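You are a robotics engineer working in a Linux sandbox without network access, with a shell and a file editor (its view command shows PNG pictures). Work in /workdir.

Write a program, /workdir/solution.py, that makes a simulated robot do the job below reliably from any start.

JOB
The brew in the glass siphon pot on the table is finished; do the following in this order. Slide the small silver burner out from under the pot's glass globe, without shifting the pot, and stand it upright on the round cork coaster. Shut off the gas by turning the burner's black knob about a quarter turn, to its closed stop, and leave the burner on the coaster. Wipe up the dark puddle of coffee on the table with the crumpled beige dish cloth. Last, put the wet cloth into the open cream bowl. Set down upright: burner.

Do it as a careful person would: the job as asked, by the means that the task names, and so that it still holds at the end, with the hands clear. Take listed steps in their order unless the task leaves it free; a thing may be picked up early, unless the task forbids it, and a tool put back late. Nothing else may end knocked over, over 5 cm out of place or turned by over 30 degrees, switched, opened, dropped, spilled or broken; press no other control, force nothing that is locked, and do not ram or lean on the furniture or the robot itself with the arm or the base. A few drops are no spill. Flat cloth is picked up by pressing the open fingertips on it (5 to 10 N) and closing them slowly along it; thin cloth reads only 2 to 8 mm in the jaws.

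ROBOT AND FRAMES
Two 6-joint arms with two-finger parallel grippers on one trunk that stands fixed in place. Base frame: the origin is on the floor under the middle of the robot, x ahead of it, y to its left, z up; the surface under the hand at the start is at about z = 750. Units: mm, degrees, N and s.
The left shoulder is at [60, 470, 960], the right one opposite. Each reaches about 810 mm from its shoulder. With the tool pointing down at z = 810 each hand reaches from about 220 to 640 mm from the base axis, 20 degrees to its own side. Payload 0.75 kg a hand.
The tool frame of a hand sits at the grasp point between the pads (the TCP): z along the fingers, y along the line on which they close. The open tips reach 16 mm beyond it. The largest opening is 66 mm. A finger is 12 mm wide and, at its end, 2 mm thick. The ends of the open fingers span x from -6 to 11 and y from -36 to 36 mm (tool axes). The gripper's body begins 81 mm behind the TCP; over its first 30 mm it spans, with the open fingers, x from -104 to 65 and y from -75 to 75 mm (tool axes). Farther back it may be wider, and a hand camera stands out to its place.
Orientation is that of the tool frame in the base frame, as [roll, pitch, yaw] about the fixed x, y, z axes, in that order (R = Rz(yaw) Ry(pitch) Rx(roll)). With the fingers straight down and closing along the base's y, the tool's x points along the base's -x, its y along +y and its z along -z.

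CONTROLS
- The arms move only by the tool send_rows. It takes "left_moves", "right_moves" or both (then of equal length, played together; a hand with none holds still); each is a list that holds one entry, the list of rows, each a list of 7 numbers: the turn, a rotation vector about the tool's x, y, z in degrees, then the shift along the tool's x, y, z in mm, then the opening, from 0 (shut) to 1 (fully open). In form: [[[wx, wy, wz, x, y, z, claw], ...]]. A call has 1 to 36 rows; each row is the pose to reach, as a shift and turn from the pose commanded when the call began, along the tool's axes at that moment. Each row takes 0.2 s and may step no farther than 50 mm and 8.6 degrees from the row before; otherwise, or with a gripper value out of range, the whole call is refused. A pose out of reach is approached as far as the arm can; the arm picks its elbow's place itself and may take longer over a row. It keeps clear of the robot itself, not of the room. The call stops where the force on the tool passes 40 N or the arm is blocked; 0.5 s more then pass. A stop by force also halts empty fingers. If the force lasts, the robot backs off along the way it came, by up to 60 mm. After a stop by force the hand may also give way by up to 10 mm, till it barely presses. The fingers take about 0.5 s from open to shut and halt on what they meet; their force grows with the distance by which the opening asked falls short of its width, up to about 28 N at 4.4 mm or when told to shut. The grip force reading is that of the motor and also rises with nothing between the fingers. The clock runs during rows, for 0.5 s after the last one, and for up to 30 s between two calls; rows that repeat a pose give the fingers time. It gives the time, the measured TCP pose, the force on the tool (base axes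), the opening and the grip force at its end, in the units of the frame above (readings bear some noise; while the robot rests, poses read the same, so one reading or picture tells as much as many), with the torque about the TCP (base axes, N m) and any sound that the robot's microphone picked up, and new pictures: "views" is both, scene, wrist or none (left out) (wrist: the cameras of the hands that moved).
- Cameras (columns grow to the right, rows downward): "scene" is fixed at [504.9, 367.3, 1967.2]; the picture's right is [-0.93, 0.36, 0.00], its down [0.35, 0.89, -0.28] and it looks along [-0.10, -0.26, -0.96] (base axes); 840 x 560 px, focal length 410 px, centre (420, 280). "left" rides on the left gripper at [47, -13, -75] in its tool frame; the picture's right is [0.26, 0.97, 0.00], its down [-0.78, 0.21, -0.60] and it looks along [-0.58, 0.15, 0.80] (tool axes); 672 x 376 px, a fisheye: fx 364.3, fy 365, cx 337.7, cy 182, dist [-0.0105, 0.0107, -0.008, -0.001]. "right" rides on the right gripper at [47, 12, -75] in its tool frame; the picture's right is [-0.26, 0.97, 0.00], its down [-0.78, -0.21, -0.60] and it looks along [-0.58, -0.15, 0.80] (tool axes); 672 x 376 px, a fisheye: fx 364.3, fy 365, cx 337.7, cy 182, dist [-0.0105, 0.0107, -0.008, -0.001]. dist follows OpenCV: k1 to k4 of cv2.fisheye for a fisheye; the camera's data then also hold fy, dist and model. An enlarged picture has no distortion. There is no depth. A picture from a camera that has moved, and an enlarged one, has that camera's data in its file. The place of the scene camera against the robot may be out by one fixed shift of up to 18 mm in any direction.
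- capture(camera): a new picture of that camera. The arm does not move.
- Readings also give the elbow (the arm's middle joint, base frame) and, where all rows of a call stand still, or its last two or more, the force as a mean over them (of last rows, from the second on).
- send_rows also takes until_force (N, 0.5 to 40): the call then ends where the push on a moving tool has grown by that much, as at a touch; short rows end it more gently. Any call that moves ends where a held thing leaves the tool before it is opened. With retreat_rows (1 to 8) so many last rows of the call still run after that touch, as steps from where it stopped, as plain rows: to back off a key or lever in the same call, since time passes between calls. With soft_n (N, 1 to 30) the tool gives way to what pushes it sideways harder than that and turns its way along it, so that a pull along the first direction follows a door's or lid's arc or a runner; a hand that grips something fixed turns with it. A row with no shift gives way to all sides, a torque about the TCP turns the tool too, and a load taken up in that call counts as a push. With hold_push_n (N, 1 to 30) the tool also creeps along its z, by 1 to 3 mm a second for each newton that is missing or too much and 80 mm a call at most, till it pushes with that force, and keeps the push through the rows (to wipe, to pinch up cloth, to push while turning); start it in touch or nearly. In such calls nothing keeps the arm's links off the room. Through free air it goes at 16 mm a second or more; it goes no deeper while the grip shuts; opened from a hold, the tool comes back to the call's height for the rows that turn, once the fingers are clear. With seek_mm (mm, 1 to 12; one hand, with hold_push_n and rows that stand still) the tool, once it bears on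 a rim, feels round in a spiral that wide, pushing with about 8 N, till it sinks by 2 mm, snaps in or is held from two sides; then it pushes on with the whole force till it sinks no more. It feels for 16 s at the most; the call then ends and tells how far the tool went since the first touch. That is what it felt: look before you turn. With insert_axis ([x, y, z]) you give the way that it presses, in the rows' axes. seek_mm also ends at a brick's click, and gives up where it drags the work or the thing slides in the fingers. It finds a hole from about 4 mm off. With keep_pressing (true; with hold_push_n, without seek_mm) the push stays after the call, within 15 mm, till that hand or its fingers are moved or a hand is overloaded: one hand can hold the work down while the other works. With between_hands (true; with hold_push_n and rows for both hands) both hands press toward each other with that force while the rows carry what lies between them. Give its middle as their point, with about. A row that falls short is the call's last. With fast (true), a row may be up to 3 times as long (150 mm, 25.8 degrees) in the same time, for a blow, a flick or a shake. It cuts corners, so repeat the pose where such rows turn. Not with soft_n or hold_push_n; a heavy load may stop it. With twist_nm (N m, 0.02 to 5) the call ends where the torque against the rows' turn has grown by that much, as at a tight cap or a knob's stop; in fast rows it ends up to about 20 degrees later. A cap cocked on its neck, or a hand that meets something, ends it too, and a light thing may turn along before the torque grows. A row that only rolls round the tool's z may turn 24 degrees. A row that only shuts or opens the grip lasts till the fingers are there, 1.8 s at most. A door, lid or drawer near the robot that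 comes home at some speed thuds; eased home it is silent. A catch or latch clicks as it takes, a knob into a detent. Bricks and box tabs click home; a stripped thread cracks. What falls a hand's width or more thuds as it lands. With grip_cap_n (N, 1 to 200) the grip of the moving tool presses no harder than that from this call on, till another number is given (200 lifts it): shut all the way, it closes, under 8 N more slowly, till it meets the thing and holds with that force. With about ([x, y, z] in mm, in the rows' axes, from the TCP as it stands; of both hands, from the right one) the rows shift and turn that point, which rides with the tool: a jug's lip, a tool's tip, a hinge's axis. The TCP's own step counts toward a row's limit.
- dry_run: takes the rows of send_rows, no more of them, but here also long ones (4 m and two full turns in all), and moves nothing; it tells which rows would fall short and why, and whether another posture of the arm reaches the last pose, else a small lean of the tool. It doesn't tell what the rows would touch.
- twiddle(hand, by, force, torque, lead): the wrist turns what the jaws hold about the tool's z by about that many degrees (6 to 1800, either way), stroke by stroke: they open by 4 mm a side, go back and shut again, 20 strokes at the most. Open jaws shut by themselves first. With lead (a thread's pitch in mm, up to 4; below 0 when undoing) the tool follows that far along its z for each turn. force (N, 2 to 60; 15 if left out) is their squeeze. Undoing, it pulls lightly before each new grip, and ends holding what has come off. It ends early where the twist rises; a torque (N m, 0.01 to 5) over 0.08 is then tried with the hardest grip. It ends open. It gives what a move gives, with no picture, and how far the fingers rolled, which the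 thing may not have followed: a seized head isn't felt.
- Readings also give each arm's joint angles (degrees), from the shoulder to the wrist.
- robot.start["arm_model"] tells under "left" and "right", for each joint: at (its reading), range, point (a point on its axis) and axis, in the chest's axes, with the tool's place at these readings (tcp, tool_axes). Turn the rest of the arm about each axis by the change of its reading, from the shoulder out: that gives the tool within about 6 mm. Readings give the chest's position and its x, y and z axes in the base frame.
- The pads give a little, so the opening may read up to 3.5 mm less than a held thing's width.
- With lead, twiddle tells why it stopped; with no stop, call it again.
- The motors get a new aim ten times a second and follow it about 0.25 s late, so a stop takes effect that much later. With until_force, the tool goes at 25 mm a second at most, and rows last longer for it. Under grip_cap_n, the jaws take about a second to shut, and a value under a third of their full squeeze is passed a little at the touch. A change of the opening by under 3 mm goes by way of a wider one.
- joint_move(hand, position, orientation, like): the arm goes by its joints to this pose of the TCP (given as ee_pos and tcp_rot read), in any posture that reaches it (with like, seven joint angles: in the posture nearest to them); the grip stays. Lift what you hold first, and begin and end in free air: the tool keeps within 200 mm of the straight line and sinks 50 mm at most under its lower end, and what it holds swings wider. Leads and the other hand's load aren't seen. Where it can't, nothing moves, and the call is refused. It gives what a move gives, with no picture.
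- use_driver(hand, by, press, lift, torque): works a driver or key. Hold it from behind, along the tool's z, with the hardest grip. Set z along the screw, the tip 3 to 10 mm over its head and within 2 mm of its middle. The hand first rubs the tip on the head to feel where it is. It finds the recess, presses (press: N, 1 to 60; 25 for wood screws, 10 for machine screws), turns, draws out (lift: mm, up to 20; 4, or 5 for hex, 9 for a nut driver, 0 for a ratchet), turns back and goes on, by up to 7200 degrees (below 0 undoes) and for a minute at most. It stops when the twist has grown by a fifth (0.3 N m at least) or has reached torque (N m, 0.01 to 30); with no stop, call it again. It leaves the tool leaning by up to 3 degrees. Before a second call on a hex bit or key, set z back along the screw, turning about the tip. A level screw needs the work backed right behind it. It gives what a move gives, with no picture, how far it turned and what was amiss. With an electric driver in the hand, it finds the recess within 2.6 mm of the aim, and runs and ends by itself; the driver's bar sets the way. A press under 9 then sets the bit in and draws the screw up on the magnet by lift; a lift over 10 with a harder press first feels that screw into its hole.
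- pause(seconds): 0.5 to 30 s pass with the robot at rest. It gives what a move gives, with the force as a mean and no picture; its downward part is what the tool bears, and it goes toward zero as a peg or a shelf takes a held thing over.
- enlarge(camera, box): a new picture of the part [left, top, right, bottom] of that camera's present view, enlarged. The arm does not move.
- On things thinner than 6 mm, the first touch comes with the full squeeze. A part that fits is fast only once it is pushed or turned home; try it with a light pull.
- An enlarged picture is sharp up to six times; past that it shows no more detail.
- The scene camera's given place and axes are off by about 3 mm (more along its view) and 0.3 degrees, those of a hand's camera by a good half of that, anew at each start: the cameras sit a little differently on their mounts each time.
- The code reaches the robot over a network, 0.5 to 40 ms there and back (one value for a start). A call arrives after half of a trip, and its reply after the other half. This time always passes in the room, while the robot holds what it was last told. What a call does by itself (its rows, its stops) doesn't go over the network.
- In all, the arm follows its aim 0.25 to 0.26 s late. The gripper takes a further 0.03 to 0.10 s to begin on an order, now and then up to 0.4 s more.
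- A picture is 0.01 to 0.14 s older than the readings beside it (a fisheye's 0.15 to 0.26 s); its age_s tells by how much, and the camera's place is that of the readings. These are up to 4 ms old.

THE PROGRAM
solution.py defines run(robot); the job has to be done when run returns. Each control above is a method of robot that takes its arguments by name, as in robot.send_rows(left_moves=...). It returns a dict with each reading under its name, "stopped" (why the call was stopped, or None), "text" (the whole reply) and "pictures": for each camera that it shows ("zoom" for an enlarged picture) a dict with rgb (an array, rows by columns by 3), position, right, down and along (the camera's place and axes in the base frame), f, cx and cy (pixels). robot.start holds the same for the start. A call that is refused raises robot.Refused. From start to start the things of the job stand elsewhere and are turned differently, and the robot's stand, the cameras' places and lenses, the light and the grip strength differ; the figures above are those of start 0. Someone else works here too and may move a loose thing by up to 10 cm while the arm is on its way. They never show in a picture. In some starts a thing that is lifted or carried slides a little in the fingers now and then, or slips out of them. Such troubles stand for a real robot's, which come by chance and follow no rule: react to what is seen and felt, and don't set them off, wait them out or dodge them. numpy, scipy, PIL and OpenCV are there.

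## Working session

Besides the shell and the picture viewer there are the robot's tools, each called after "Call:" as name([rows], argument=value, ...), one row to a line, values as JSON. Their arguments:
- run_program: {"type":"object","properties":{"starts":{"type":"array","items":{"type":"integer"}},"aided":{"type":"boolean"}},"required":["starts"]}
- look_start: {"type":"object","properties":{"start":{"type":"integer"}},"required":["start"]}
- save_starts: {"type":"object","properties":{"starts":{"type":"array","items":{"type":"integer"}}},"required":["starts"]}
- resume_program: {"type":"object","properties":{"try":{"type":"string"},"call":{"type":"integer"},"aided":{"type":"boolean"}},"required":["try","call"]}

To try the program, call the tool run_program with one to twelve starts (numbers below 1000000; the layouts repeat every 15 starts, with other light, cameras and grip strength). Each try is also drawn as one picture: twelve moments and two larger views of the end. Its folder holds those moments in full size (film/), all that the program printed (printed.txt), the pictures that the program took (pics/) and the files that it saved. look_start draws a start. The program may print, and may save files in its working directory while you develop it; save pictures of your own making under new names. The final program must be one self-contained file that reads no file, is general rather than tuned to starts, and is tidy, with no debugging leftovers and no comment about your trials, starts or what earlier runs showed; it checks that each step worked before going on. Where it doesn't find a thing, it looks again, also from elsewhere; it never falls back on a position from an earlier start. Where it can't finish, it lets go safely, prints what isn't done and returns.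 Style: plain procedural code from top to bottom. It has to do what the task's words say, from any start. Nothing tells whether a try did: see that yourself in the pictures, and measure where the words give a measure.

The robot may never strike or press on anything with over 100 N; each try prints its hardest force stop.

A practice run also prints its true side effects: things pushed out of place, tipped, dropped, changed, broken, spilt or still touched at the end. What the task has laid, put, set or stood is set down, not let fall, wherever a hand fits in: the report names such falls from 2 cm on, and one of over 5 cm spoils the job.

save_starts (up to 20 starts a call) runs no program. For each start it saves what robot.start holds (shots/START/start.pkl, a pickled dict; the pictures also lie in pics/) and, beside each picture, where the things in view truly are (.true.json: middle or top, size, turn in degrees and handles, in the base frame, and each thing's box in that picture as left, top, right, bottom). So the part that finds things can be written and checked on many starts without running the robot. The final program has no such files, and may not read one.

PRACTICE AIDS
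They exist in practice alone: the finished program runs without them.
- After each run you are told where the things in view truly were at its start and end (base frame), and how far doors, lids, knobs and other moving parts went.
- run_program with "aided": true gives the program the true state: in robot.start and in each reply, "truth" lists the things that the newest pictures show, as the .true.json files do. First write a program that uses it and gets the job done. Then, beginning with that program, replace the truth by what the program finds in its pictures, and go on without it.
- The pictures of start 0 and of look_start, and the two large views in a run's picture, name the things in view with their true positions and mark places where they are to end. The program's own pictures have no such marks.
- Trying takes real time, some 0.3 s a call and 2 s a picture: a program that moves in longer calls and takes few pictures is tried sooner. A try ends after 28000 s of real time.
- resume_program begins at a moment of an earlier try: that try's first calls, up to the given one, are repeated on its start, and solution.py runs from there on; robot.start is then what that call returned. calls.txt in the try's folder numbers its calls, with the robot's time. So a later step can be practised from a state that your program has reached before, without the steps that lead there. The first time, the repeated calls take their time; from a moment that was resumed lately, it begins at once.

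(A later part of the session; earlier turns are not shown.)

View /workdir/pics/m0.png

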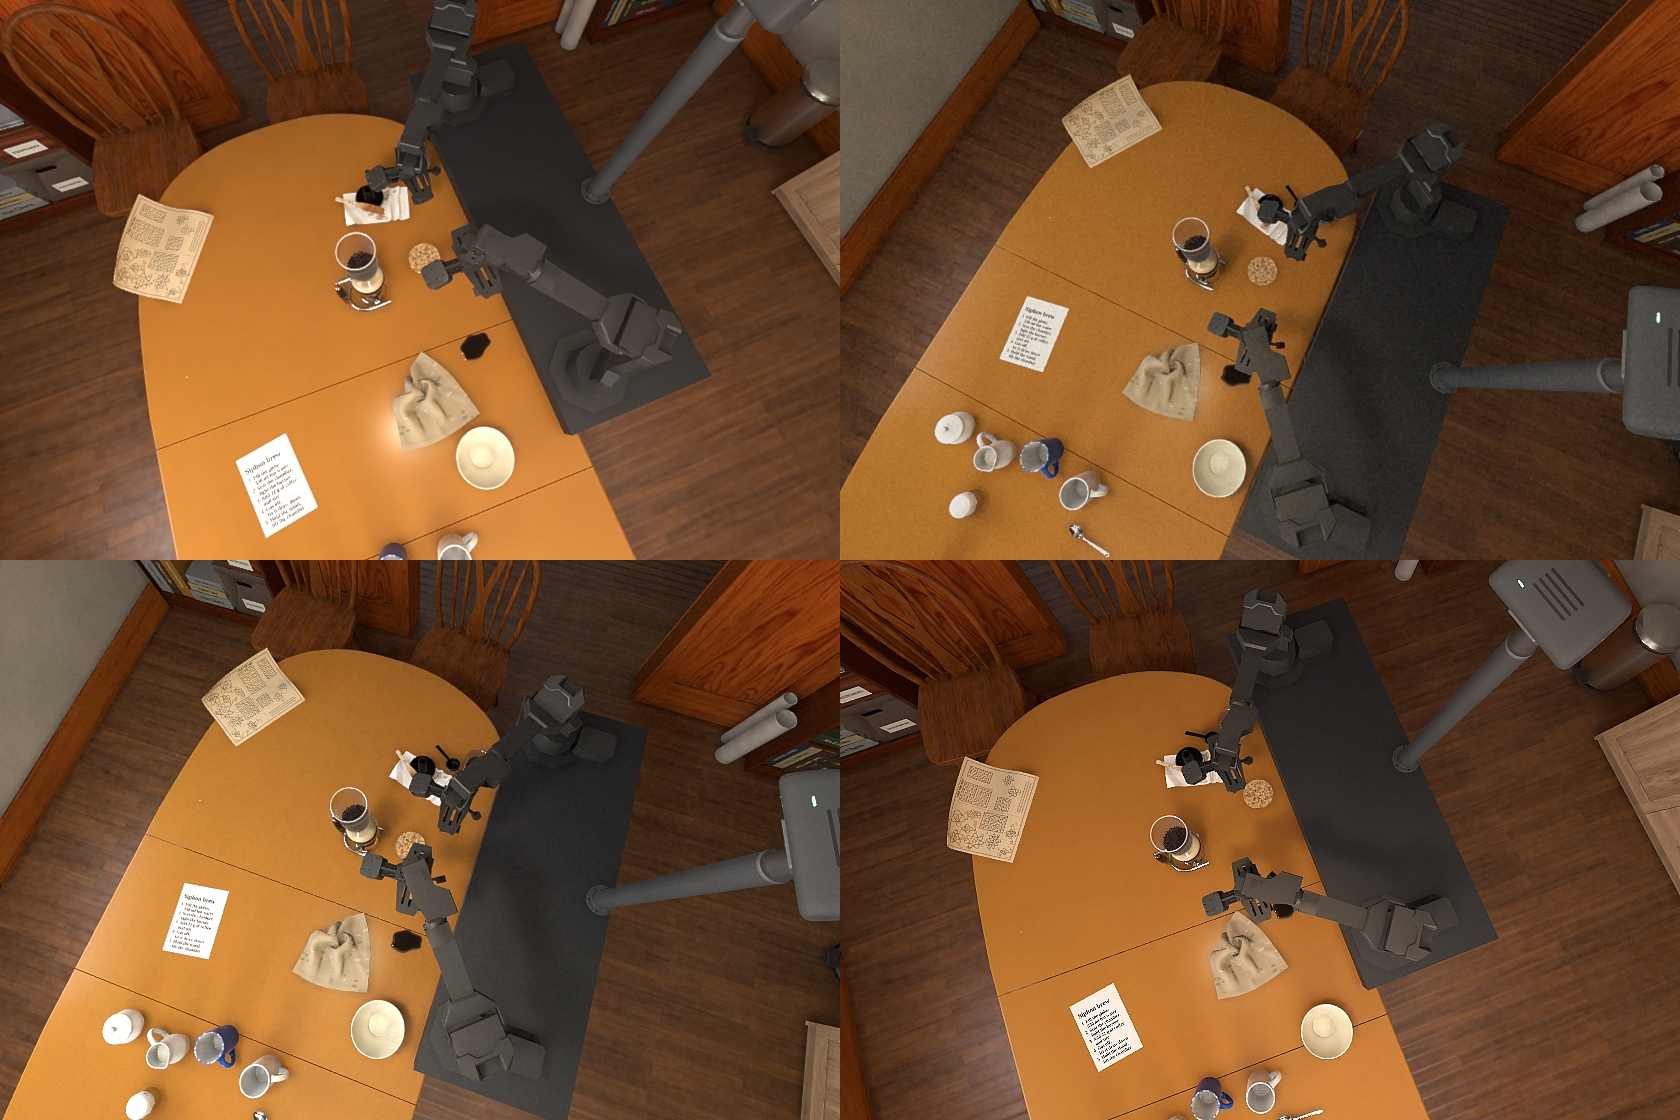

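View /workdir/pics/m1.png

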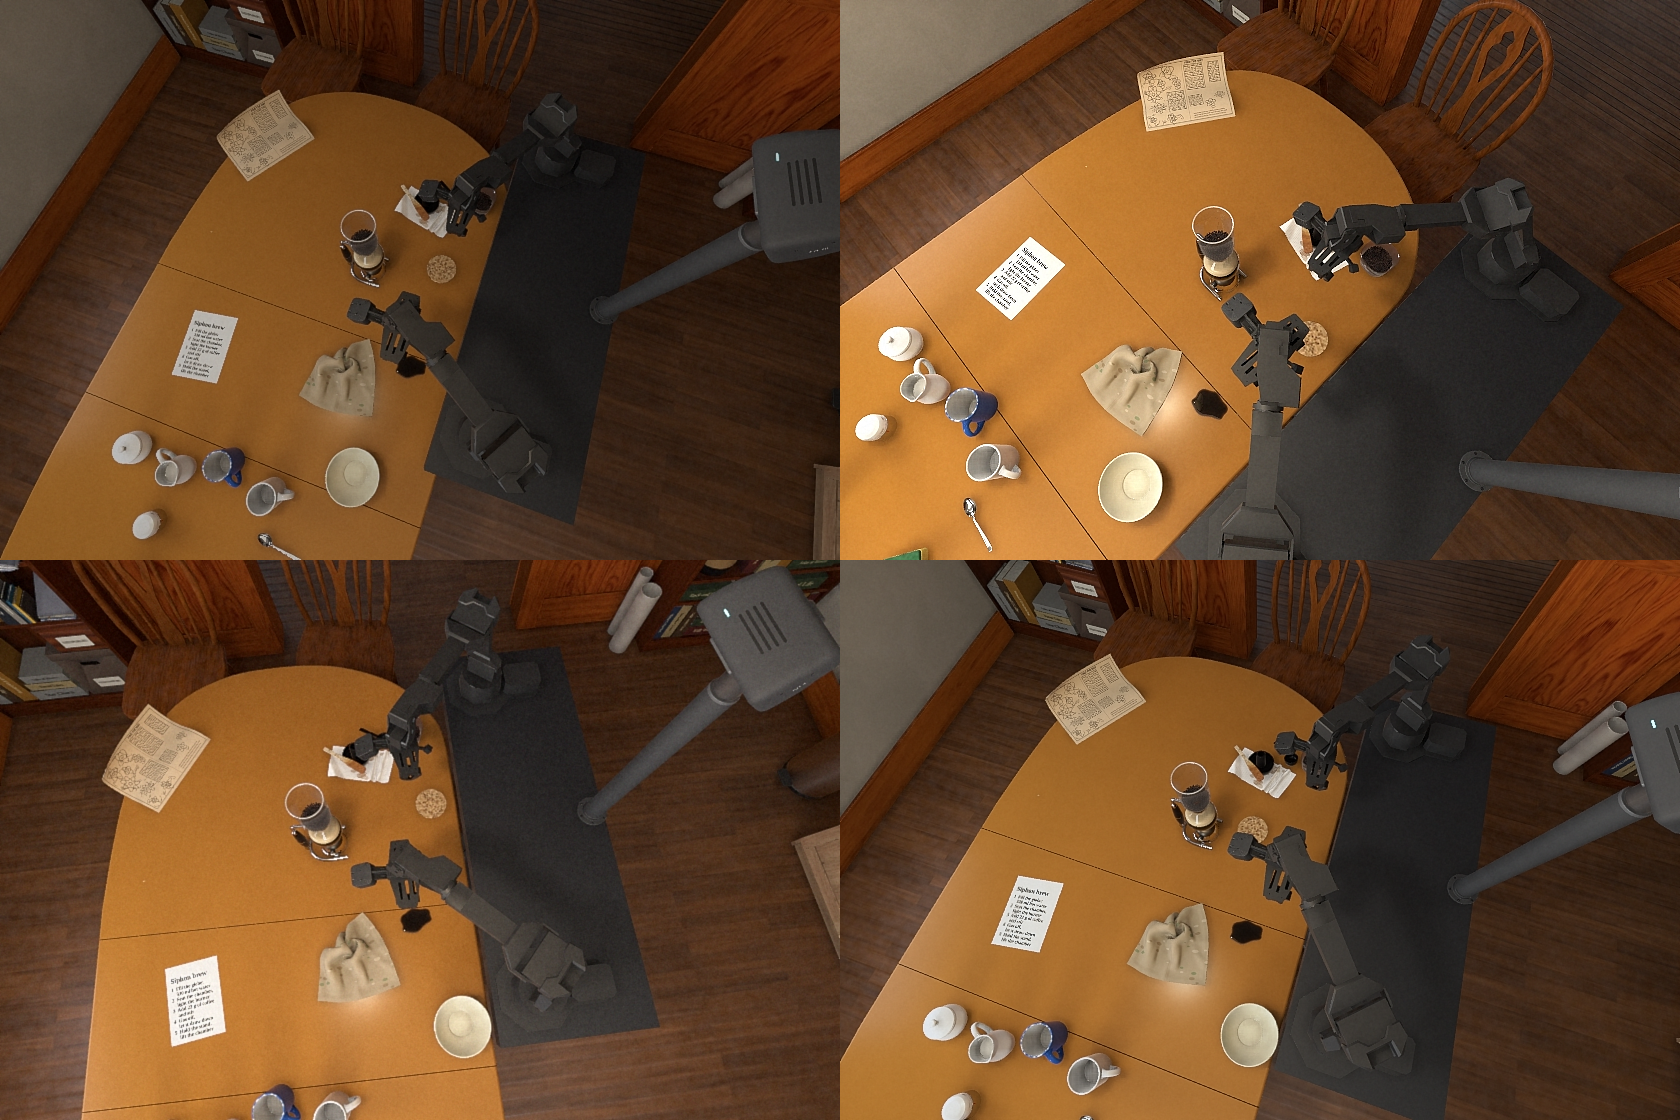

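View /workdir/pics/m3.png

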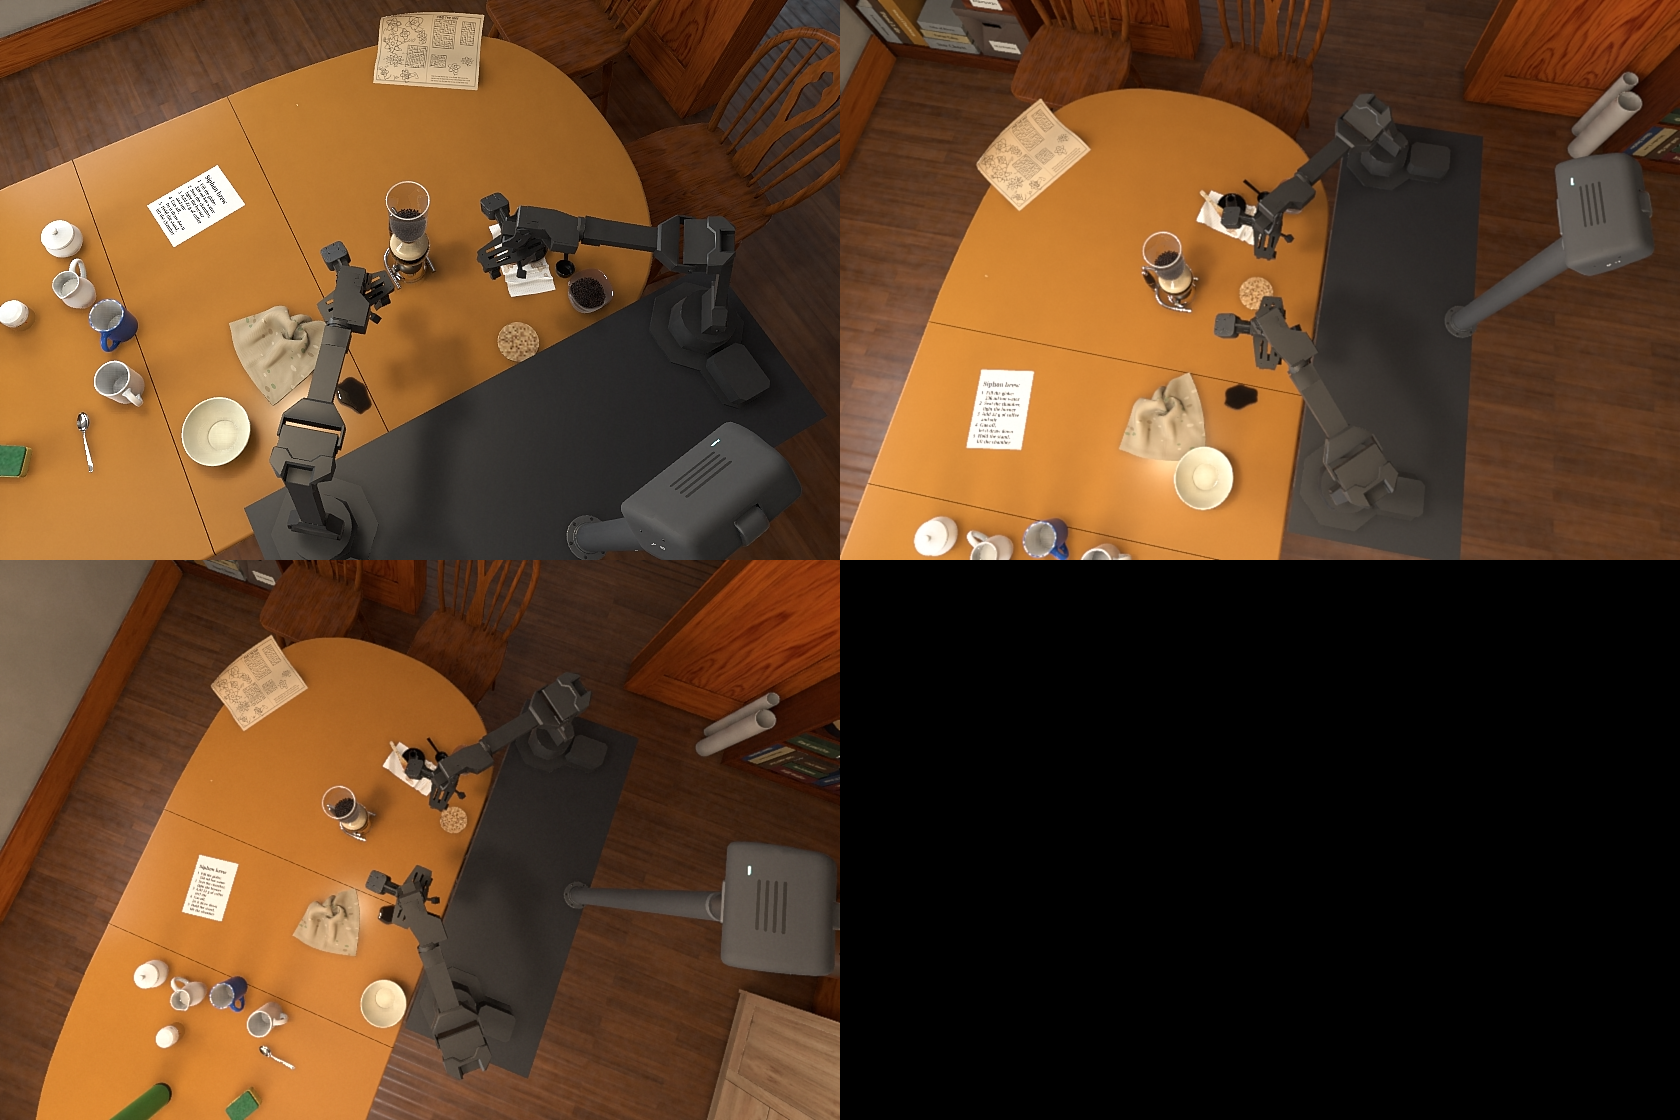

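```bash
mkdir -p /workdir/dev && cd /workdir && cat > dev/lib0.py <<'E'
import numpy as np, cv2, pickle, time
from scipy.spatial.transform import Rotation as Rot
np.set_printoptions(precision=1, suppress=True, linewidth=200)
S={}
def pose(hand):
    r=S['r']
    return np.array(r[hand+'_ee_pos'],float), Rot.from_euler('xyz',r[hand+'_tcp_rot'],degrees=True).as_matrix()
def tool(yaw,down,roll=0):
    a,b=np.radians(yaw),np.radians(down)
    z=np.array([np.cos(a)*np.cos(b),np.sin(a)*np.cos(b),-np.sin(b)])
    y=np.array([-np.sin(a),np.cos(a),0])
    R=np.c_[np.cross(y,z),y,z]
    return R@Rot.from_euler('z',roll,degrees=True).as_matrix()
def rows_to(hand,p,R,g,mm=40,deg=8):
    p0,R0=pose(hand)
    d=R0.T@(np.array(p,float)-p0); w=Rot.from_matrix(R0.T@R).as_rotvec(degrees=True)
    n=int(max(1,np.ceil(np.linalg.norm(d)/mm),np.ceil(np.linalg.norm(w)/deg)))
    return [[*(w*i/n),*(d*i/n),g] for i in range(1,n+1)]
def send(hand,rows,**k):
    rows=[[float(v) for v in r] for r in rows]
    r=S['robot'].send_rows(**{hand+'_moves':[rows]},**k); S['r']=r
    return r
def show(hand,tag=''):
    r=S['r']
    print(tag,'t',r['t'],hand,r[hand+'_ee_pos'],r[hand+'_tcp_rot'],'F',r[hand+'_wrist_force'],'M',r[hand+'_moment'],'op',r[hand+'_opening'],r[hand+'_grip_force'],'q',r[hand+'_joint angles'],r['stopped'])
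def go(hand,p,R,g=1,mm=40,deg=8,tag='',**k):
    r=send(hand,rows_to(hand,p,R,g,mm,deg),**k)
    show(hand,tag+' ->'+str(np.array(p,float)))
    return r
def truth(name):
    for t in S['truth']:
        if t['name']==name: return t
E
cat > dev/e1.py <<'E'
def run(robot):
    S['robot']=robot; S['r']=robot.start
    print(robot.start.get('truth'))
    go('left',[300,350,1050],tool(0,90))
    r=robot.enlarge(camera='scene',box=[320,220,420,320])
    print(r['text'])
    for p,R in [([380,10,880],tool(0,70)),([400,20,850],tool(0,50)),([420,20,830],tool(0,45))]:
        go('right',p,R)
        r=go('right',p,R,views='wrist')
        print(r['text'])
        robot.enlarge(camera='right',box=[200,30,480,300])
    go('left',[330,260,900],tool(-60,50))
    r=go('left',[380,220,860],tool(-70,50),views='both')
    go('right',[350,-100,950],tool(0,70))
    r=go('left',[470,180,850],tool(-70,50),views='both')
    robot.enlarge(camera='left',box=[200,30,480,300])
    print(robot.dry_run(left_moves=[[[0,0,0,0,0,-600,1]]])['text'])
E
cat dev/lib0.py dev/e1.py > solution.py
```

```text
(no output)
```

Call:
run_program(starts=[0], aided=true)

```text
start 0: the program ran to its end; ended at 14 s after 17 calls; force stops 0; side effects: none; picture: runs/002_start0/film.png
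truly, at the start (base frame, mm): butane burner middle [530.0, 30.0, 792.0], turned -180.0 degrees; coaster middle [347.0, -11.0, 753.0], turned -107.0 degrees; gas knob middle [530.0, 67.0, 789.0], turned to 90.0 degrees (shut 0.0, open 120.0); beige dish cloth middle [496.0, 389.0, 761.0], its own corners [[521.0, 366.0, 753.0], [459.0, 255.0, 754.0], [369.0, 473.0, 754.0], [605.0, 488.0, 755.0]], 68% lying open; cream waste bowl middle [405.0, 573.0, 784.0], turned 5.0 degrees; glass brewing chamber middle [530.0, 30.0, 979.0], turned 180.0 degrees; paper towel middle [421.0, -233.0, 753.0], its own corners [[538.0, -204.0, 752.0], [342.0, -155.0, 760.0], [311.0, -265.0, 751.0], [514.0, -315.0, 751.0]], 93% lying open; bamboo stirring paddle middle [477.0, -246.0, 772.0], turned 142.0 degrees; black chamber stand middle [438.0, -264.0, 786.0], turned -180.0 degrees; igniter button middle [530.0, -3.0, 795.0], slid to -0.0 (shut 0.0, open 4.0); black coffee scoop middle [370.0, -330.0, 756.0], turned 142.0 degrees; glass siphon pot middle [554.0, 30.0, 850.0], turned 180.0 degrees; smoked plastic grounds cup middle [259.0, -321.0, 778.0], turned 172.0 degrees
truly, at the end (base frame, mm): butane burner middle [530.0, 30.0, 792.0], turned -180.0 degrees; coaster middle [347.0, -11.0, 753.0], turned -107.0 degrees; gas knob middle [530.0, 67.0, 789.0], turned to 90.0 degrees (shut 0.0, open 120.0); beige dish cloth middle [496.0, 389.0, 761.0], its own corners [[521.0, 366.0, 753.0], [459.0, 255.0, 754.0], [369.0, 473.0, 754.0], [605.0, 488.0, 755.0]], 68% lying open; cream waste bowl middle [405.0, 573.0, 784.0], turned 5.0 degrees; glass siphon pot middle [554.0, 30.0, 850.0], turned 180.0 degrees; igniter button middle [530.0, -3.0, 795.0], slid to -0.0 (shut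 0.0, open 4.0); glass brewing chamber middle [530.0, 30.0, 979.0], turned 180.0 degrees; paper towel middle [421.0, -233.0, 753.0], its own corners [[538.0, -204.0, 752.0], [342.0, -155.0, 760.0], [311.0, -265.0, 751.0], [514.0, -315.0, 751.0]], 93% lying open; bamboo stirring paddle middle [477.0, -246.0, 772.0], turned 142.0 degrees; black chamber stand middle [438.0, -264.0, 786.0], turned -180.0 degrees; black coffee scoop middle [370.0, -330.0, 756.0], turned 142.0 degrees; smoked plastic grounds cup middle [259.0, -321.0, 778.0], turned 172.0 degrees
truly, parts that move: gas knob turns from 0 (shut) to 120 (open) degrees: 90 at the start, 90 to 90 on the way, 90 at the end; igniter button slides from 0 (shut) to 4 (open) mm: -0 at the start, -0 to -0 on the way, -0 at the end
 [400.5, 19.7, 849.3]
right_tcp_rot: [179.9, 40.5, 179.8]
right_wrist_force: [1.8, 3.4, 5.0]
right_moment: [-0.02, 0.12, -0.18]
right_opening: 65.9
right_grip_force: 0.0
right_joint angles: [66.7, 46.7, 0.0, 67.1, -45.1, 57.2, 89.2]
right_elbow: [162.0, -232.2, 1121.9]
right joints allow a turn about the tool's z of: [80.0, -260.0]
chest position: [0.1, 0.0, 960.0]
chest axes: [[1.0, 0.0, 0.0], [0.0, 1.0, 0.0], [0.0, 0.0, 1.0]]
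 ->[420.  20. 830.] t 6.5 right [414.4, 19.5, 828.1] [-179.3, 44.3, -179.2] F [-4.1, -8.0, 4.7] M [-0.26, 0.1, -0.3] op 65.9 0.0 q [66.3, 49.9, 0.0, 67.1, -51.3, 55.0, 93.6] None
 ->[420.  20. 830.] t 7.3 right [419.5, 18.3, 827.1] [-179.1, 45.1, -179.0] F [-8.9, -18.1, 5.0] M [-0.23, 0.07, -0.33] op 65.9 0.1 q [66.0, 50.3, 0.0, 67.0, -52.5, 54.7, 94.1] None
t: 7.3
left_ee_pos: [301.1, 349.7, 1047.0]
left_tcp_rot: [179.8, -0.6, -179.9]
left_wrist_force: [9.3, -7.8, 3.6]
left_moment: [0.13, 0.11, 0.02]
left_opening: 65.9
left_grip_force: 0.1
left_joint angles: [26.4, -16.4, 0.0, 109.9, 0.1, 87.2, 26.4]
left_elbow: [35.0, 482.1, 1265.0]
right_ee_pos: [419.5, 18.3, 827.1]
right_tcp_rot: [-179.1, 45.1, -179.0]
right_wrist_force: [-8.9, -18.1, 5.0]
right_moment: [-0.23, 0.07, -0.33]
right_opening: 65.9
right_grip_force: 0.1
right_joint angles: [66.0, 50.3, 0.0, 67.0, -52.5, 54.7, 94.1]
right_elbow: [169.0, -224.0, 1106.1]
right joints allow a turn about the tool's z of: [80.0, -270.0]
chest position: [0.1, 0.0, 960.0]
chest axes: [[1.0, 0.0, 0.0], [0.0, 1.0, 0.0], [0.0, 0.0, 1.0]]
 ->[330. 260. 900.] t 9.6 left [330.5, 256.6, 912.0] [178.8, 41.6, 118.4] F [0.9, -1.1, 5.9] M [-0.1, 0.17, -0.23] op 65.9 0.1 q [25.9, -10.0, 0.0, 142.9, 65.0, 24.0, -91.0] None
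 ->[380. 220. 860.] t 10.8 left [375.5, 223.1, 855.2] [-179.1, 39.3, 111.5] F [-12.0, 3.9, 2.5] M [0.15, -0.12, 0.27] op 65.9 0.0 q [25.2, 10.6, 0.0, 130.8, 73.5, 27.8, -108.0] None
 ->[ 350. -100.  950.] t 12.3 right [352.8, -95.2, 936.7] [-179.3, 20.0, -179.9] F [9.9, 17.4, -1.5] M [0.23, -0.19, 0.12] op 65.9 0.0 q [59.3, 19.4, 0.0, 89.9, -19.8, 62.3, 67.2] None
 ->[470. 180. 850.] t 13.5 left [468.7, 180.8, 851.3] [179.5, 40.0, 109.6] F [-14.2, 5.5, 3.5] M [0.09, -0.21, 0.23] op 65.9 0.2 q [24.9, 24.9, 0.0, 107.7, 60.5, 31.4, -94.3] None
left hand would fall short: row 1 (row 1: joint 5 at its end (1 is at the shoulder); short by 34.0 mm and 0.0 degrees; no clear posture reaches the last pose from here; it does with the tool turned by [4.0, -11.0, 10.0] degrees about the base axes)
```

```bash
cd /workdir; ls -R runs/002_start0; cat runs/002_start0/calls.txt | cut -c1-200; grep -e '->' runs/002_start0/printed.txt; cat > dev/mont.py <<'E'
import sys
from PIL import Image, ImageDraw
out=sys.argv[1]; cols=int(sys.argv[2]); sc=float(sys.argv[3]); fs=sys.argv[4:]
ims=[]
for f in fs:
    im=Image.open(f).convert('RGB')
    if f.endswith(('left.png','right.png')) : im=im.rotate(180)
    im=im.resize((int(im.width*sc),int(im.height*sc)),Image.LANCZOS)
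    ImageDraw.Draw(im).text((3,3),'/'.join(f.split('/')[-3::2]),fill=(0,255,0))
    ims.append(im)
w=max(i.width for i in ims); h=max(i.height for i in ims)
M=Image.new('RGB',(w*cols,h*((len(ims)+cols-1)//cols)))
for i,im in enumerate(ims): M.paste(im,((i%cols)*w,(i//cols)*h))
M.save(out)
E
python3 dev/mont.py pics/a.png 2 1 runs/002_start0/pics/*_right.png runs/002_start0/pics/*_left.png
```

```text
runs/002_start0:
calls.txt
film
film.png
pics
printed.txt
solution.py

runs/002_start0/film:
00_0s.png
01_0s.png
02_5s.png
03_5s.png
04_5s.png
05_11s.png
06_11s.png
07_13s.png
08_13s.png
09_13s.png
10_14s.png
11_14s.png

runs/002_start0/pics:
000_left.json
000_left.png
000_right.json
000_right.png
000_scene.json
000_scene.png
002_zoom.json
002_zoom.png
004_right.json
004_right.png
005_zoom.json
005_zoom.png
008_right.json
008_right.png
009_zoom.json
009_zoom.png
011_right.json
011_right.png
012_zoom.json
012_zoom.png
014_left.json
014_left.png
014_scene.json
014_scene.png
016_left.json
016_left.png
016_scene.json
016_scene.png
017_zoom.json
017_zoom.png
1 1.6 s send_rows
2 1.6 s enlarge
3 3.1 s send_rows
4 3.9 s send_rows
5 3.9 s enlarge
6 5.0 s send_rows
7 5.8 s send_rows
8 5.8 s enlarge
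9 6.5 s send_rows
10 7.3 s send_rows
11 7.3 s enlarge
12 9.6 s send_rows
13 10.8 s send_rows
14 12.3 s send_rows
15 13.5 s send_rows
16 13.5 s enlarge
17 13.5 s dry_run
 ->[ 300.  350. 1050.] t 1.6 left [302.0, 347.5, 1047.9] [179.7, -0.6, 180.0] F [12.5, -6.4, 6.5] M [0.25, 0.26, 0.03] op 65.9 0.1 q [26.8, -16.1, 0.0, 109.4, 0.1, 87.4, 26.7] None
 ->[380.  10. 880.] t 3.1 right [380.6, 7.2, 884.9] [-180.0, 19.5, 179.8] F [-10.6, -21.5, -0.9] M [-0.3, 0.28, -0.15] op 65.9 0.0 q [62.0, 43.0, 0.0, 59.7, -18.4, 68.9, 67.5] None
 ->[380.  10. 880.] t 3.9 right [380.9, 10.0, 879.3] [-179.8, 20.2, -179.8] F [-10.8, -22.7, -0.3] M [-0.26, 0.24, -0.14] op 65.9 0.1 q [62.3, 43.8, 0.0, 59.5, -19.2, 68.3, 67.9] None
 ->[400.  20. 850.] t 5.0 right [401.6, 24.5, 855.4] [178.5, 40.3, 178.7] F [2.4, 4.8, 4.8] M [-0.23, 0.12, -0.27] op 65.9 0.1 q [66.7, 46.6, 0.0, 65.9, -44.3, 57.4, 88.8] None
 ->[400.  20. 850.] t 5.8 right [400.5, 19.7, 849.3] [179.9, 40.5, 179.8] F [1.8, 3.4, 5.0] M [-0.02, 0.12, -0.18] op 65.9 0.0 q [66.7, 46.7, 0.0, 67.1, -45.1, 57.2, 89.2] None
 ->[420.  20. 830.] t 6.5 right [414.4, 19.5, 828.1] [-179.3, 44.3, -179.2] F [-4.1, -8.0, 4.7] M [-0.26, 0.1, -0.3] op 65.9 0.0 q [66.3, 49.9, 0.0, 67.1, -51.3, 55.0, 93.6] None
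 ->[420.  20. 830.] t 7.3 right [419.5, 18.3, 827.1] [-179.1, 45.1, -179.0] F [-8.9, -18.1, 5.0] M [-0.23, 0.07, -0.33] op 65.9 0.1 q [66.0, 50.3, 0.0, 67.0, -52.5, 54.7, 94.1] None
 ->[330. 260. 900.] t 9.6 left [330.5, 256.6, 912.0] [178.8, 41.6, 118.4] F [0.9, -1.1, 5.9] M [-0.1, 0.17, -0.23] op 65.9 0.1 q [25.9, -10.0, 0.0, 142.9, 65.0, 24.0, -91.0] None
 ->[380. 220. 860.] t 10.8 left [375.5, 223.1, 855.2] [-179.1, 39.3, 111.5] F [-12.0, 3.9, 2.5] M [0.15, -0.12, 0.27] op 65.9 0.0 q [25.2, 10.6, 0.0, 130.8, 73.5, 27.8, -108.0] None
 ->[ 350. -100.  950.] t 12.3 right [352.8, -95.2, 936.7] [-179.3, 20.0, -179.9] F [9.9, 17.4, -1.5] M [0.23, -0.19, 0.12] op 65.9 0.0 q [59.3, 19.4, 0.0, 89.9, -19.8, 62.3, 67.2] None
 ->[470. 180. 850.] t 13.5 left [468.7, 180.8, 851.3] [179.5, 40.0, 109.6] F [-14.2, 5.5, 3.5] M [0.09, -0.21, 0.23] op 65.9 0.2 q [24.9, 24.9, 0.0, 107.7, 60.5, 31.4, -94.3] None
```

View /workdir/pics/a.png

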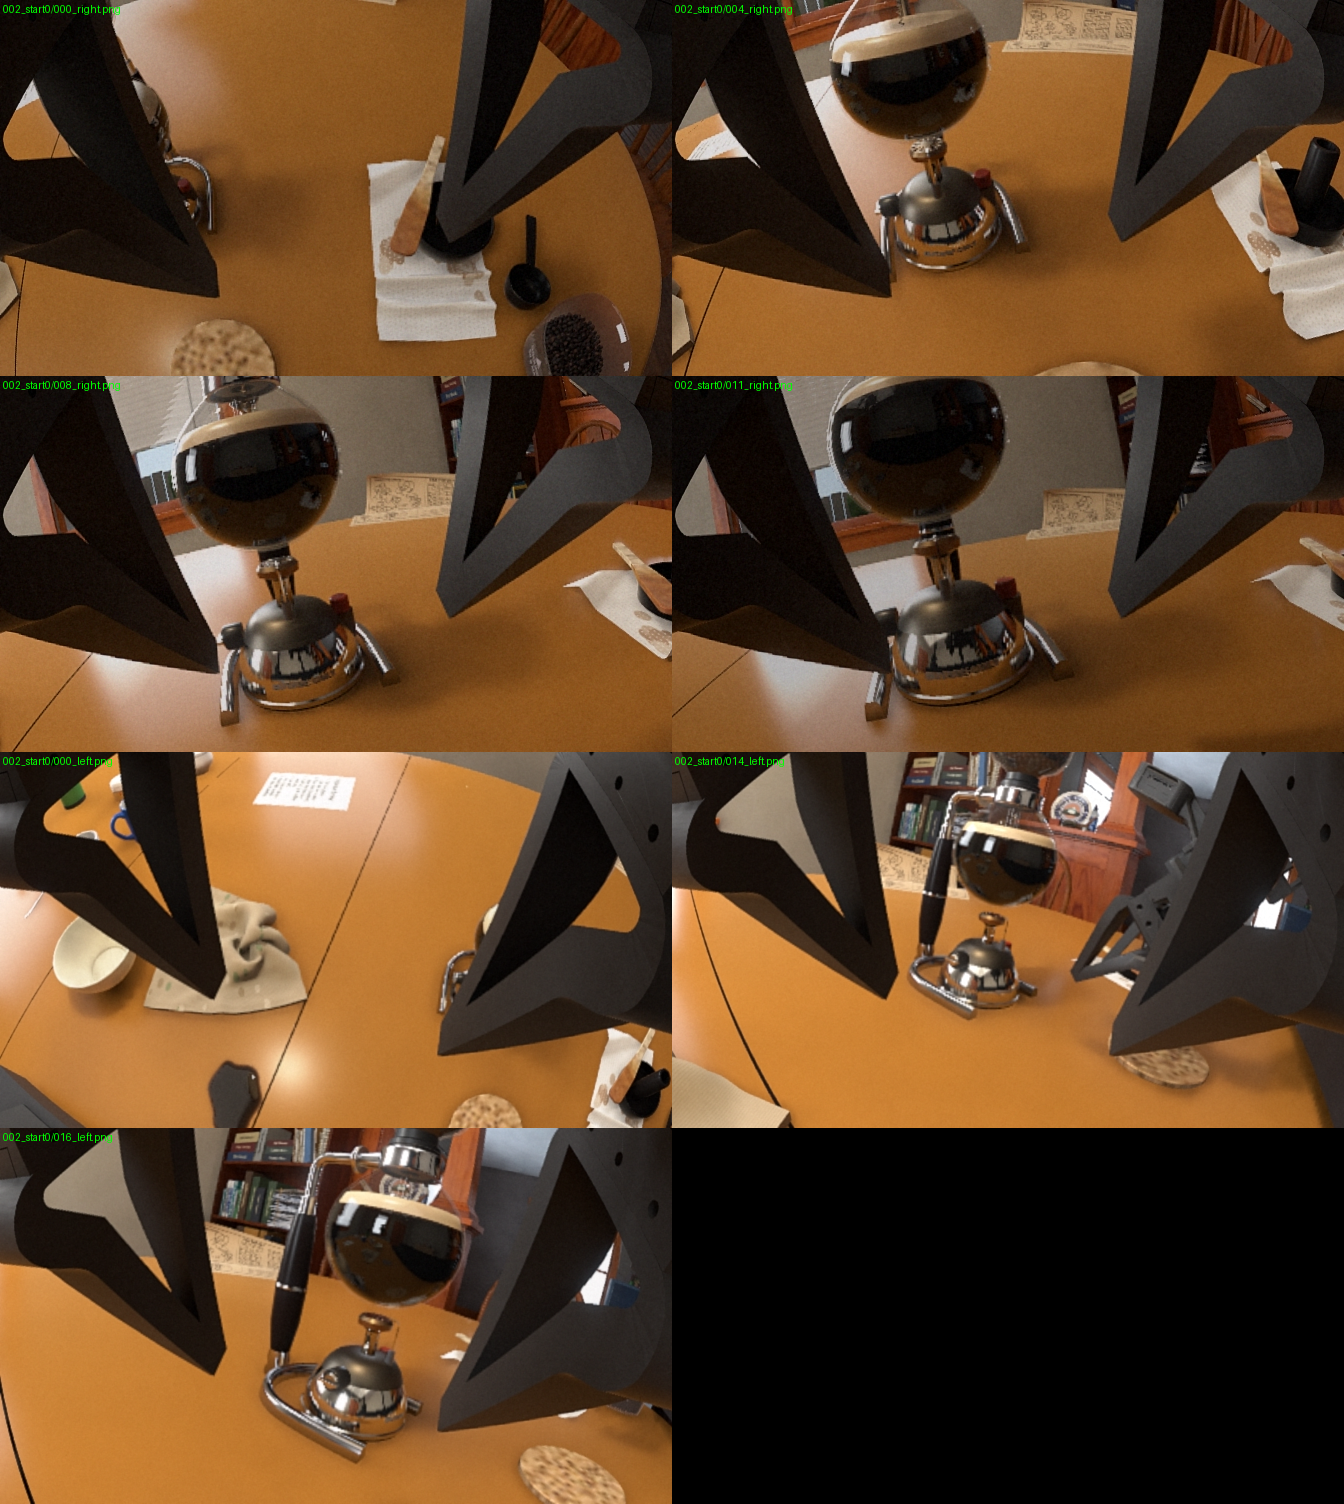

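```bash
cd /workdir; python3 -c "
from PIL import Image
import json
M=Image.new('RGB',(1800,1500))
for i,n in enumerate(['009','017','005','002']):
    im=Image.open(f'runs/002_start0/pics/{n}_zoom.png'); print(im.size, open(f'runs/002_start0/pics/{n}_zoom.json').read())
    if n!='002': im=im.rotate(180)
    M.paste(im,((i%2)*900,(i//2)*750))
M.save('pics/a.png')"; head -c 3000 runs/002_start0/printed.txt | tail -c 1200
```

```text
(672, 672) {"position": [315.8, 33.8, 875.3], "right": [0.1974, 0.966, 0.1672], "down": [0.2022, -0.207, 0.9572], "along": [0.9592, -0.1552, -0.2362], "f": 776.1, "cx": 329.6, "cy": 380.4, "age_s": 0.217}
(672, 672) {"position": [428.1, 256.4, 879.1], "right": [0.844, 0.5125, -0.1582], "down": [0.2587, -0.1304, 0.9572], "along": [0.4698, -0.8488, -0.2426], "f": 776.1, "cx": 329.6, "cy": 380.4, "age_s": 0.18}
(672, 672) {"position": [310.6, 23.6, 932.9], "right": [0.2385, 0.9674, 0.0852], "down": [0.5224, -0.2018, 0.8285], "along": [0.8186, -0.1531, -0.5535], "f": 776.1, "cx": 329.6, "cy": 380.4, "age_s": 0.222}
(840, 560) {"position": [504.9, 367.3, 1967.2], "right": [-0.9315, 0.3638, 0.0], "down": [0.349, 0.8937, -0.2819], "along": [-0.1025, -0.2625, -0.9595], "f": 2295.1, "cx": 700.0, "cy": 336.0, "age_s": 0.113}
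: [0.0, 0.0, -1.0], 'now': -0.0, 'shut_open': [0.0, 4.0]}, {'name': 'black coffee scoop', 'centre': [370.0, -330.0, 756.0], 'size': [124.0, 47.0, 24.0], 'yaw': 142.0, 'tilt': 13, 'foot_top_z': [731.0, 782.0]}, {'name': 'glass siphon pot', 'centre': [554.0, 30.0, 850.0], 'size': [146.0, 113.0, 201.0], 'yaw': 180.0, 'tilt': 0, 'foot_top_z': [750.0, 951.0], 'handles': [[613.0, 30.0, 835.0]]}, {'name': 'smoked plastic grounds cup', 'centre': [259.0, -321.0, 778.0], 'size': [101.0, 100.0, 56.0], 'yaw': 172.0, 'tilt': 0, 'foot_top_z': [750.0, 806.0]}]
 ->[ 300.  350. 1050.] t 1.6 left [302.0, 347.5, 1047.9] [179.7, -0.6, 180.0] F [12.5, -6.4, 6.5] M [0.25, 0.26, 0.03] op 65.9 0.1 q [26.8, -16.1, 0.0, 109.4, 0.1, 87.4, 26.7] None
5.60 times; it has an f, cx and cy of its own
 ->[380.  10. 880.] t 3.1 right [380.6, 7.2, 884.9] [-180.0, 19.5, 179.8] F [-10.6, -21.5, -0.9] M [-0.3, 0.28, -0.15] op 65.9 0.0 q [62.0, 43.0, 0.0, 59.7, -18.4, 68.9, 67.5] None
 ->[380.  10. 880.] t 3.9 right [380.9, 10.0, 879.3] [-179.8, 20.2, -179.8] F [-10.8, -22.7, -0.3] M [-0.26, 0.24, -0.14] op 65.9 0.1 q [62.3, 43.8, 0.0, 59.5, -19.2, 68.3, 67.9] None
t: 3.9
left_ee_pos: [301.5, 349.3, 1047.2]
left_tcp_rot:
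```

View /workdir/pics/a.png

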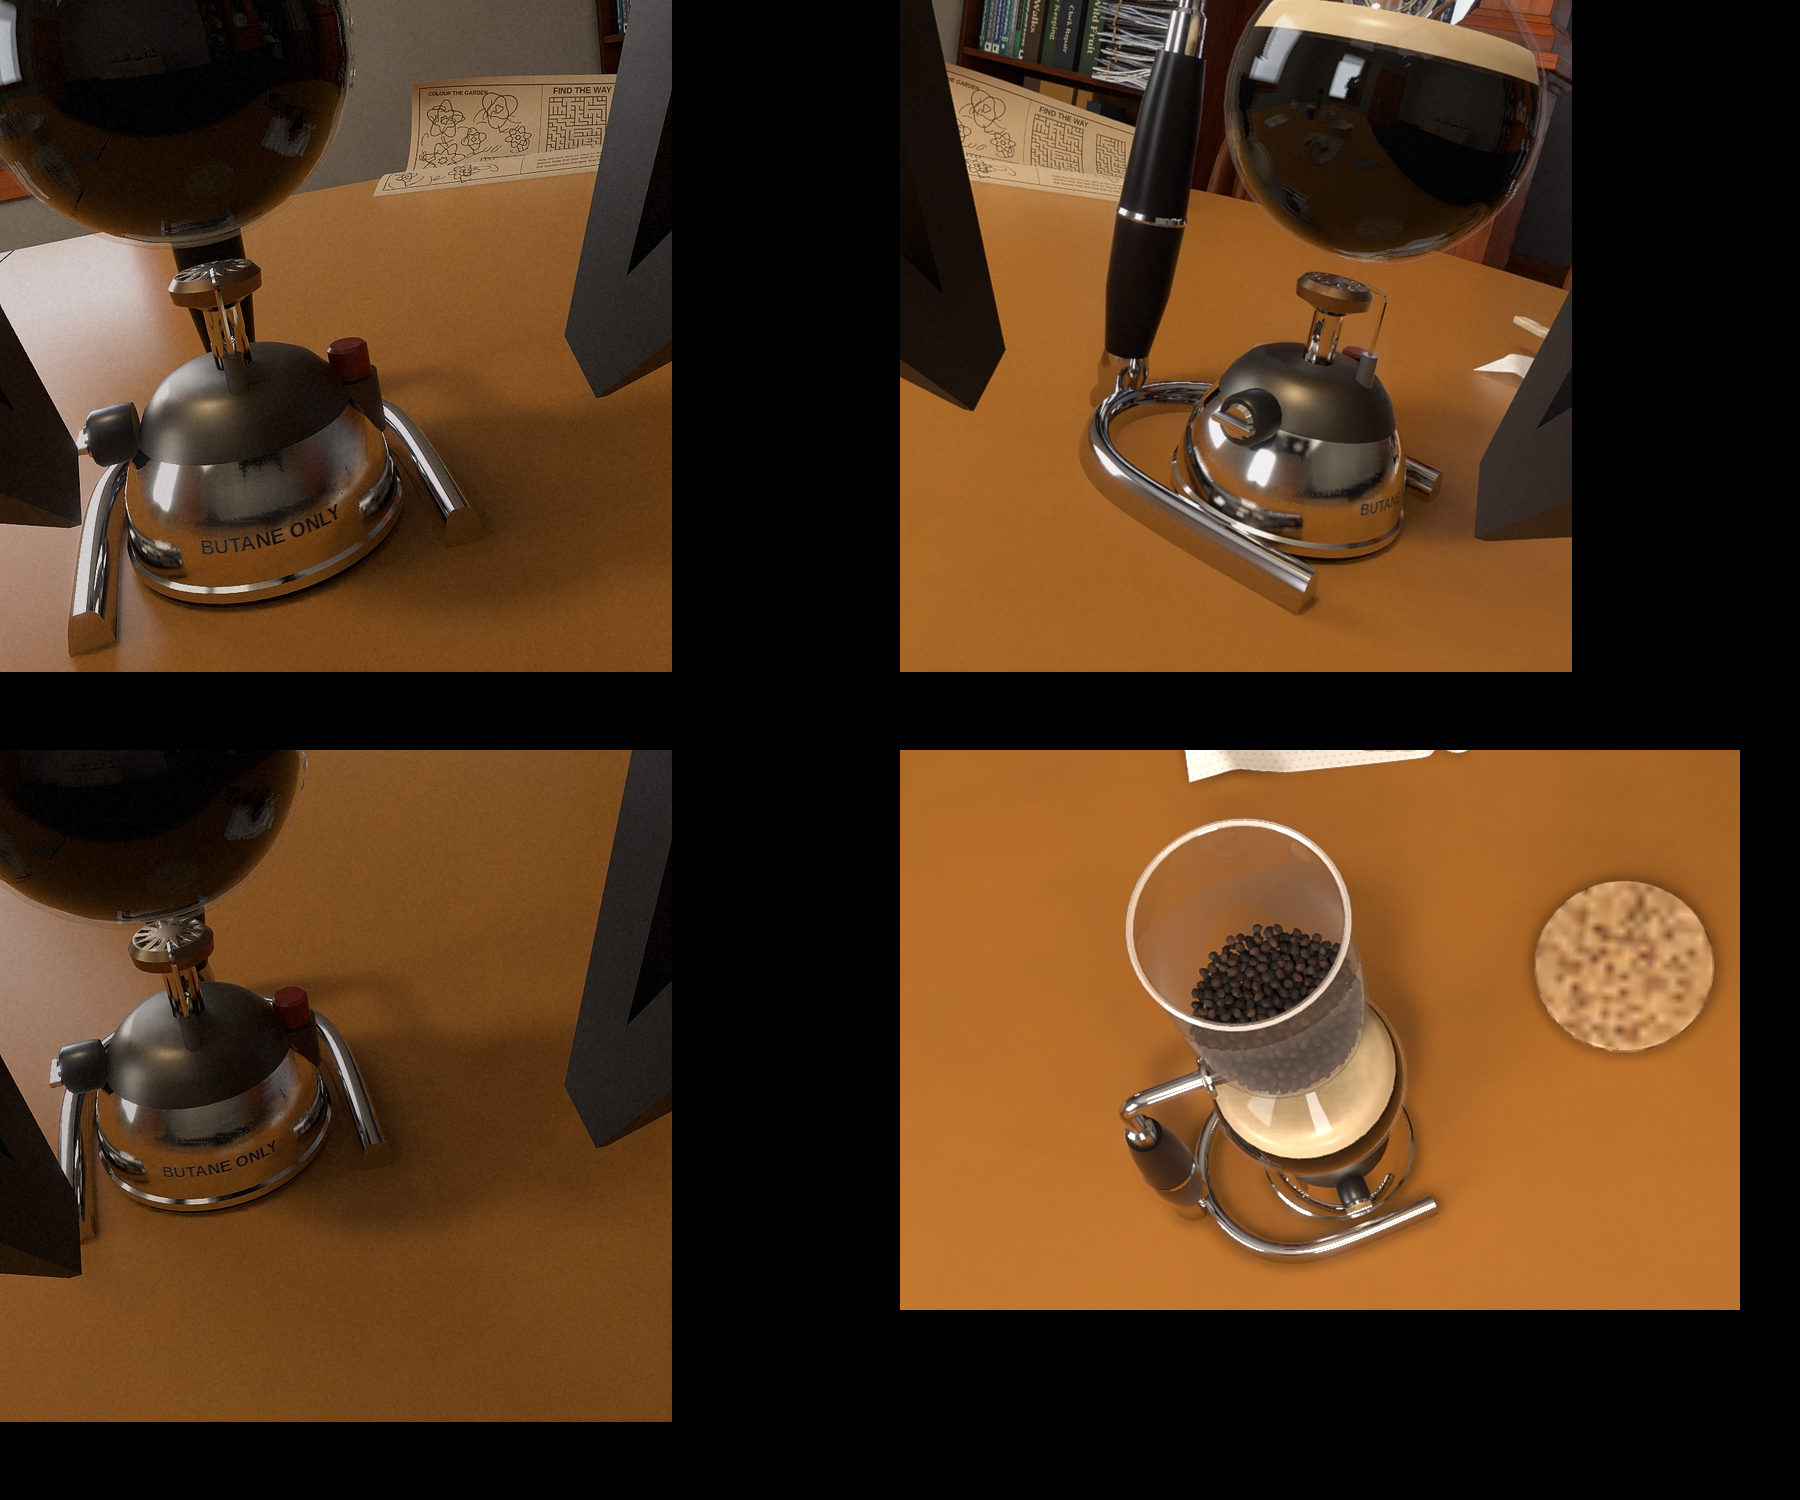

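```bash
cd /workdir && cat >> dev/lib0.py <<'E'
def cam_of(p):
    return np.array([p['right'],p['down'],p['along']],float), np.array(p['position'],float)
def proj(p,X):
    R,c=cam_of(p); d=(np.atleast_2d(X)-c)@R.T
    if p.get('model')=='fisheye':
        r=np.hypot(d[:,0],d[:,1])+1e-9; th=np.arctan2(r,d[:,2]); k=p['dist']
        td=th*(1+k[0]*th**2+k[1]*th**4+k[2]*th**6+k[3]*th**8)
        return np.c_[p['cx']+p['f']*td*d[:,0]/r, p['cy']+p['fy']*td*d[:,1]/r]
    return np.c_[p['cx']+p['f']*d[:,0]/d[:,2],p['cy']+p['f']*d[:,1]/d[:,2]]
def zoom(cam,X,half,name=None):
    p=S['robot'].capture(camera=cam)['pictures'][cam] if cam not in S else S[cam]
    u,v=proj(p,X)[0]; H,W=p['rgb'].shape[:2]
    hw,hh=half if isinstance(half,tuple) else (half,half)
    u=np.clip(u,hw,W-hw); v=np.clip(v,hh,H-hh)
    r=S['robot'].enlarge(camera=cam,box=[int(u-hw),int(v-hh),int(u+hw),int(v+hh)])
    z=r['pictures']['zoom']
    if name:
        pickle.dump(dict(z=z,full=p,r={k:v for k,v in S['r'].items() if k!='pictures'}),open(name+'.pkl','wb'))
        cv2.imwrite(name+'.png',z['rgb'][:,:,::-1])
    return z
def settle(hand,p,R,g=1,n=3,**k):
    go(hand,p,R,g,**k)
    for i in range(n-1):
        go(hand,p,R,g,**k)
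E
cat > dev/e2.py <<'E'
def run(robot):
    S['robot']=robot; S['r']=robot.start; S['scene']=robot.start['pictures']['scene']
    go('right',[300,-250,1050],tool(0,90))
    go('left',[450,300,1000],tool(-20,50))
    settle('left',[600,330,1150],tool(-15,0))
    zoom('scene',[520,350,1150],(84,56),'g_top')
    settle('left',[600,330,1150],tool(-15,0,90))
    zoom('scene',[520,350,1150],(84,56),'g_side')
    settle('left',[600,330,1150],tool(-15,0,90),g=0)
    zoom('scene',[520,350,1150],(84,56),'g_side_shut')
    settle('left',[600,330,1150],tool(-15,0,0),g=0)
    zoom('scene',[520,350,1150],(84,56),'g_top_shut')
    r=robot.capture(camera='left'); pickle.dump(r['pictures']['left'],open('shut.pkl','wb'))
    go('left',[450,300,1000],tool(-20,50))
    B=np.array([530,30,815.])
    k=0
    for yaw,down,dist in [(-90,50,130),(-90,30,90),(-70,20,80),(-45,15,80),(-45,40,110),(-20,40,110),(-20,15,80),(0,25,90)]:
        R=tool(yaw,down); a=np.radians(yaw)
        p=B-dist*np.array([np.cos(a),np.sin(a),0])+[0,0,(down-15)*0.8]
        settle('left',p,R,n=2)
        zoom('left',[530,30,815],170,f'v{k}a'); zoom('left',[530,30,795],100,f'v{k}b'); k+=1
E
cat dev/lib0.py dev/e2.py > solution.py
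```

```text
(no output)
```

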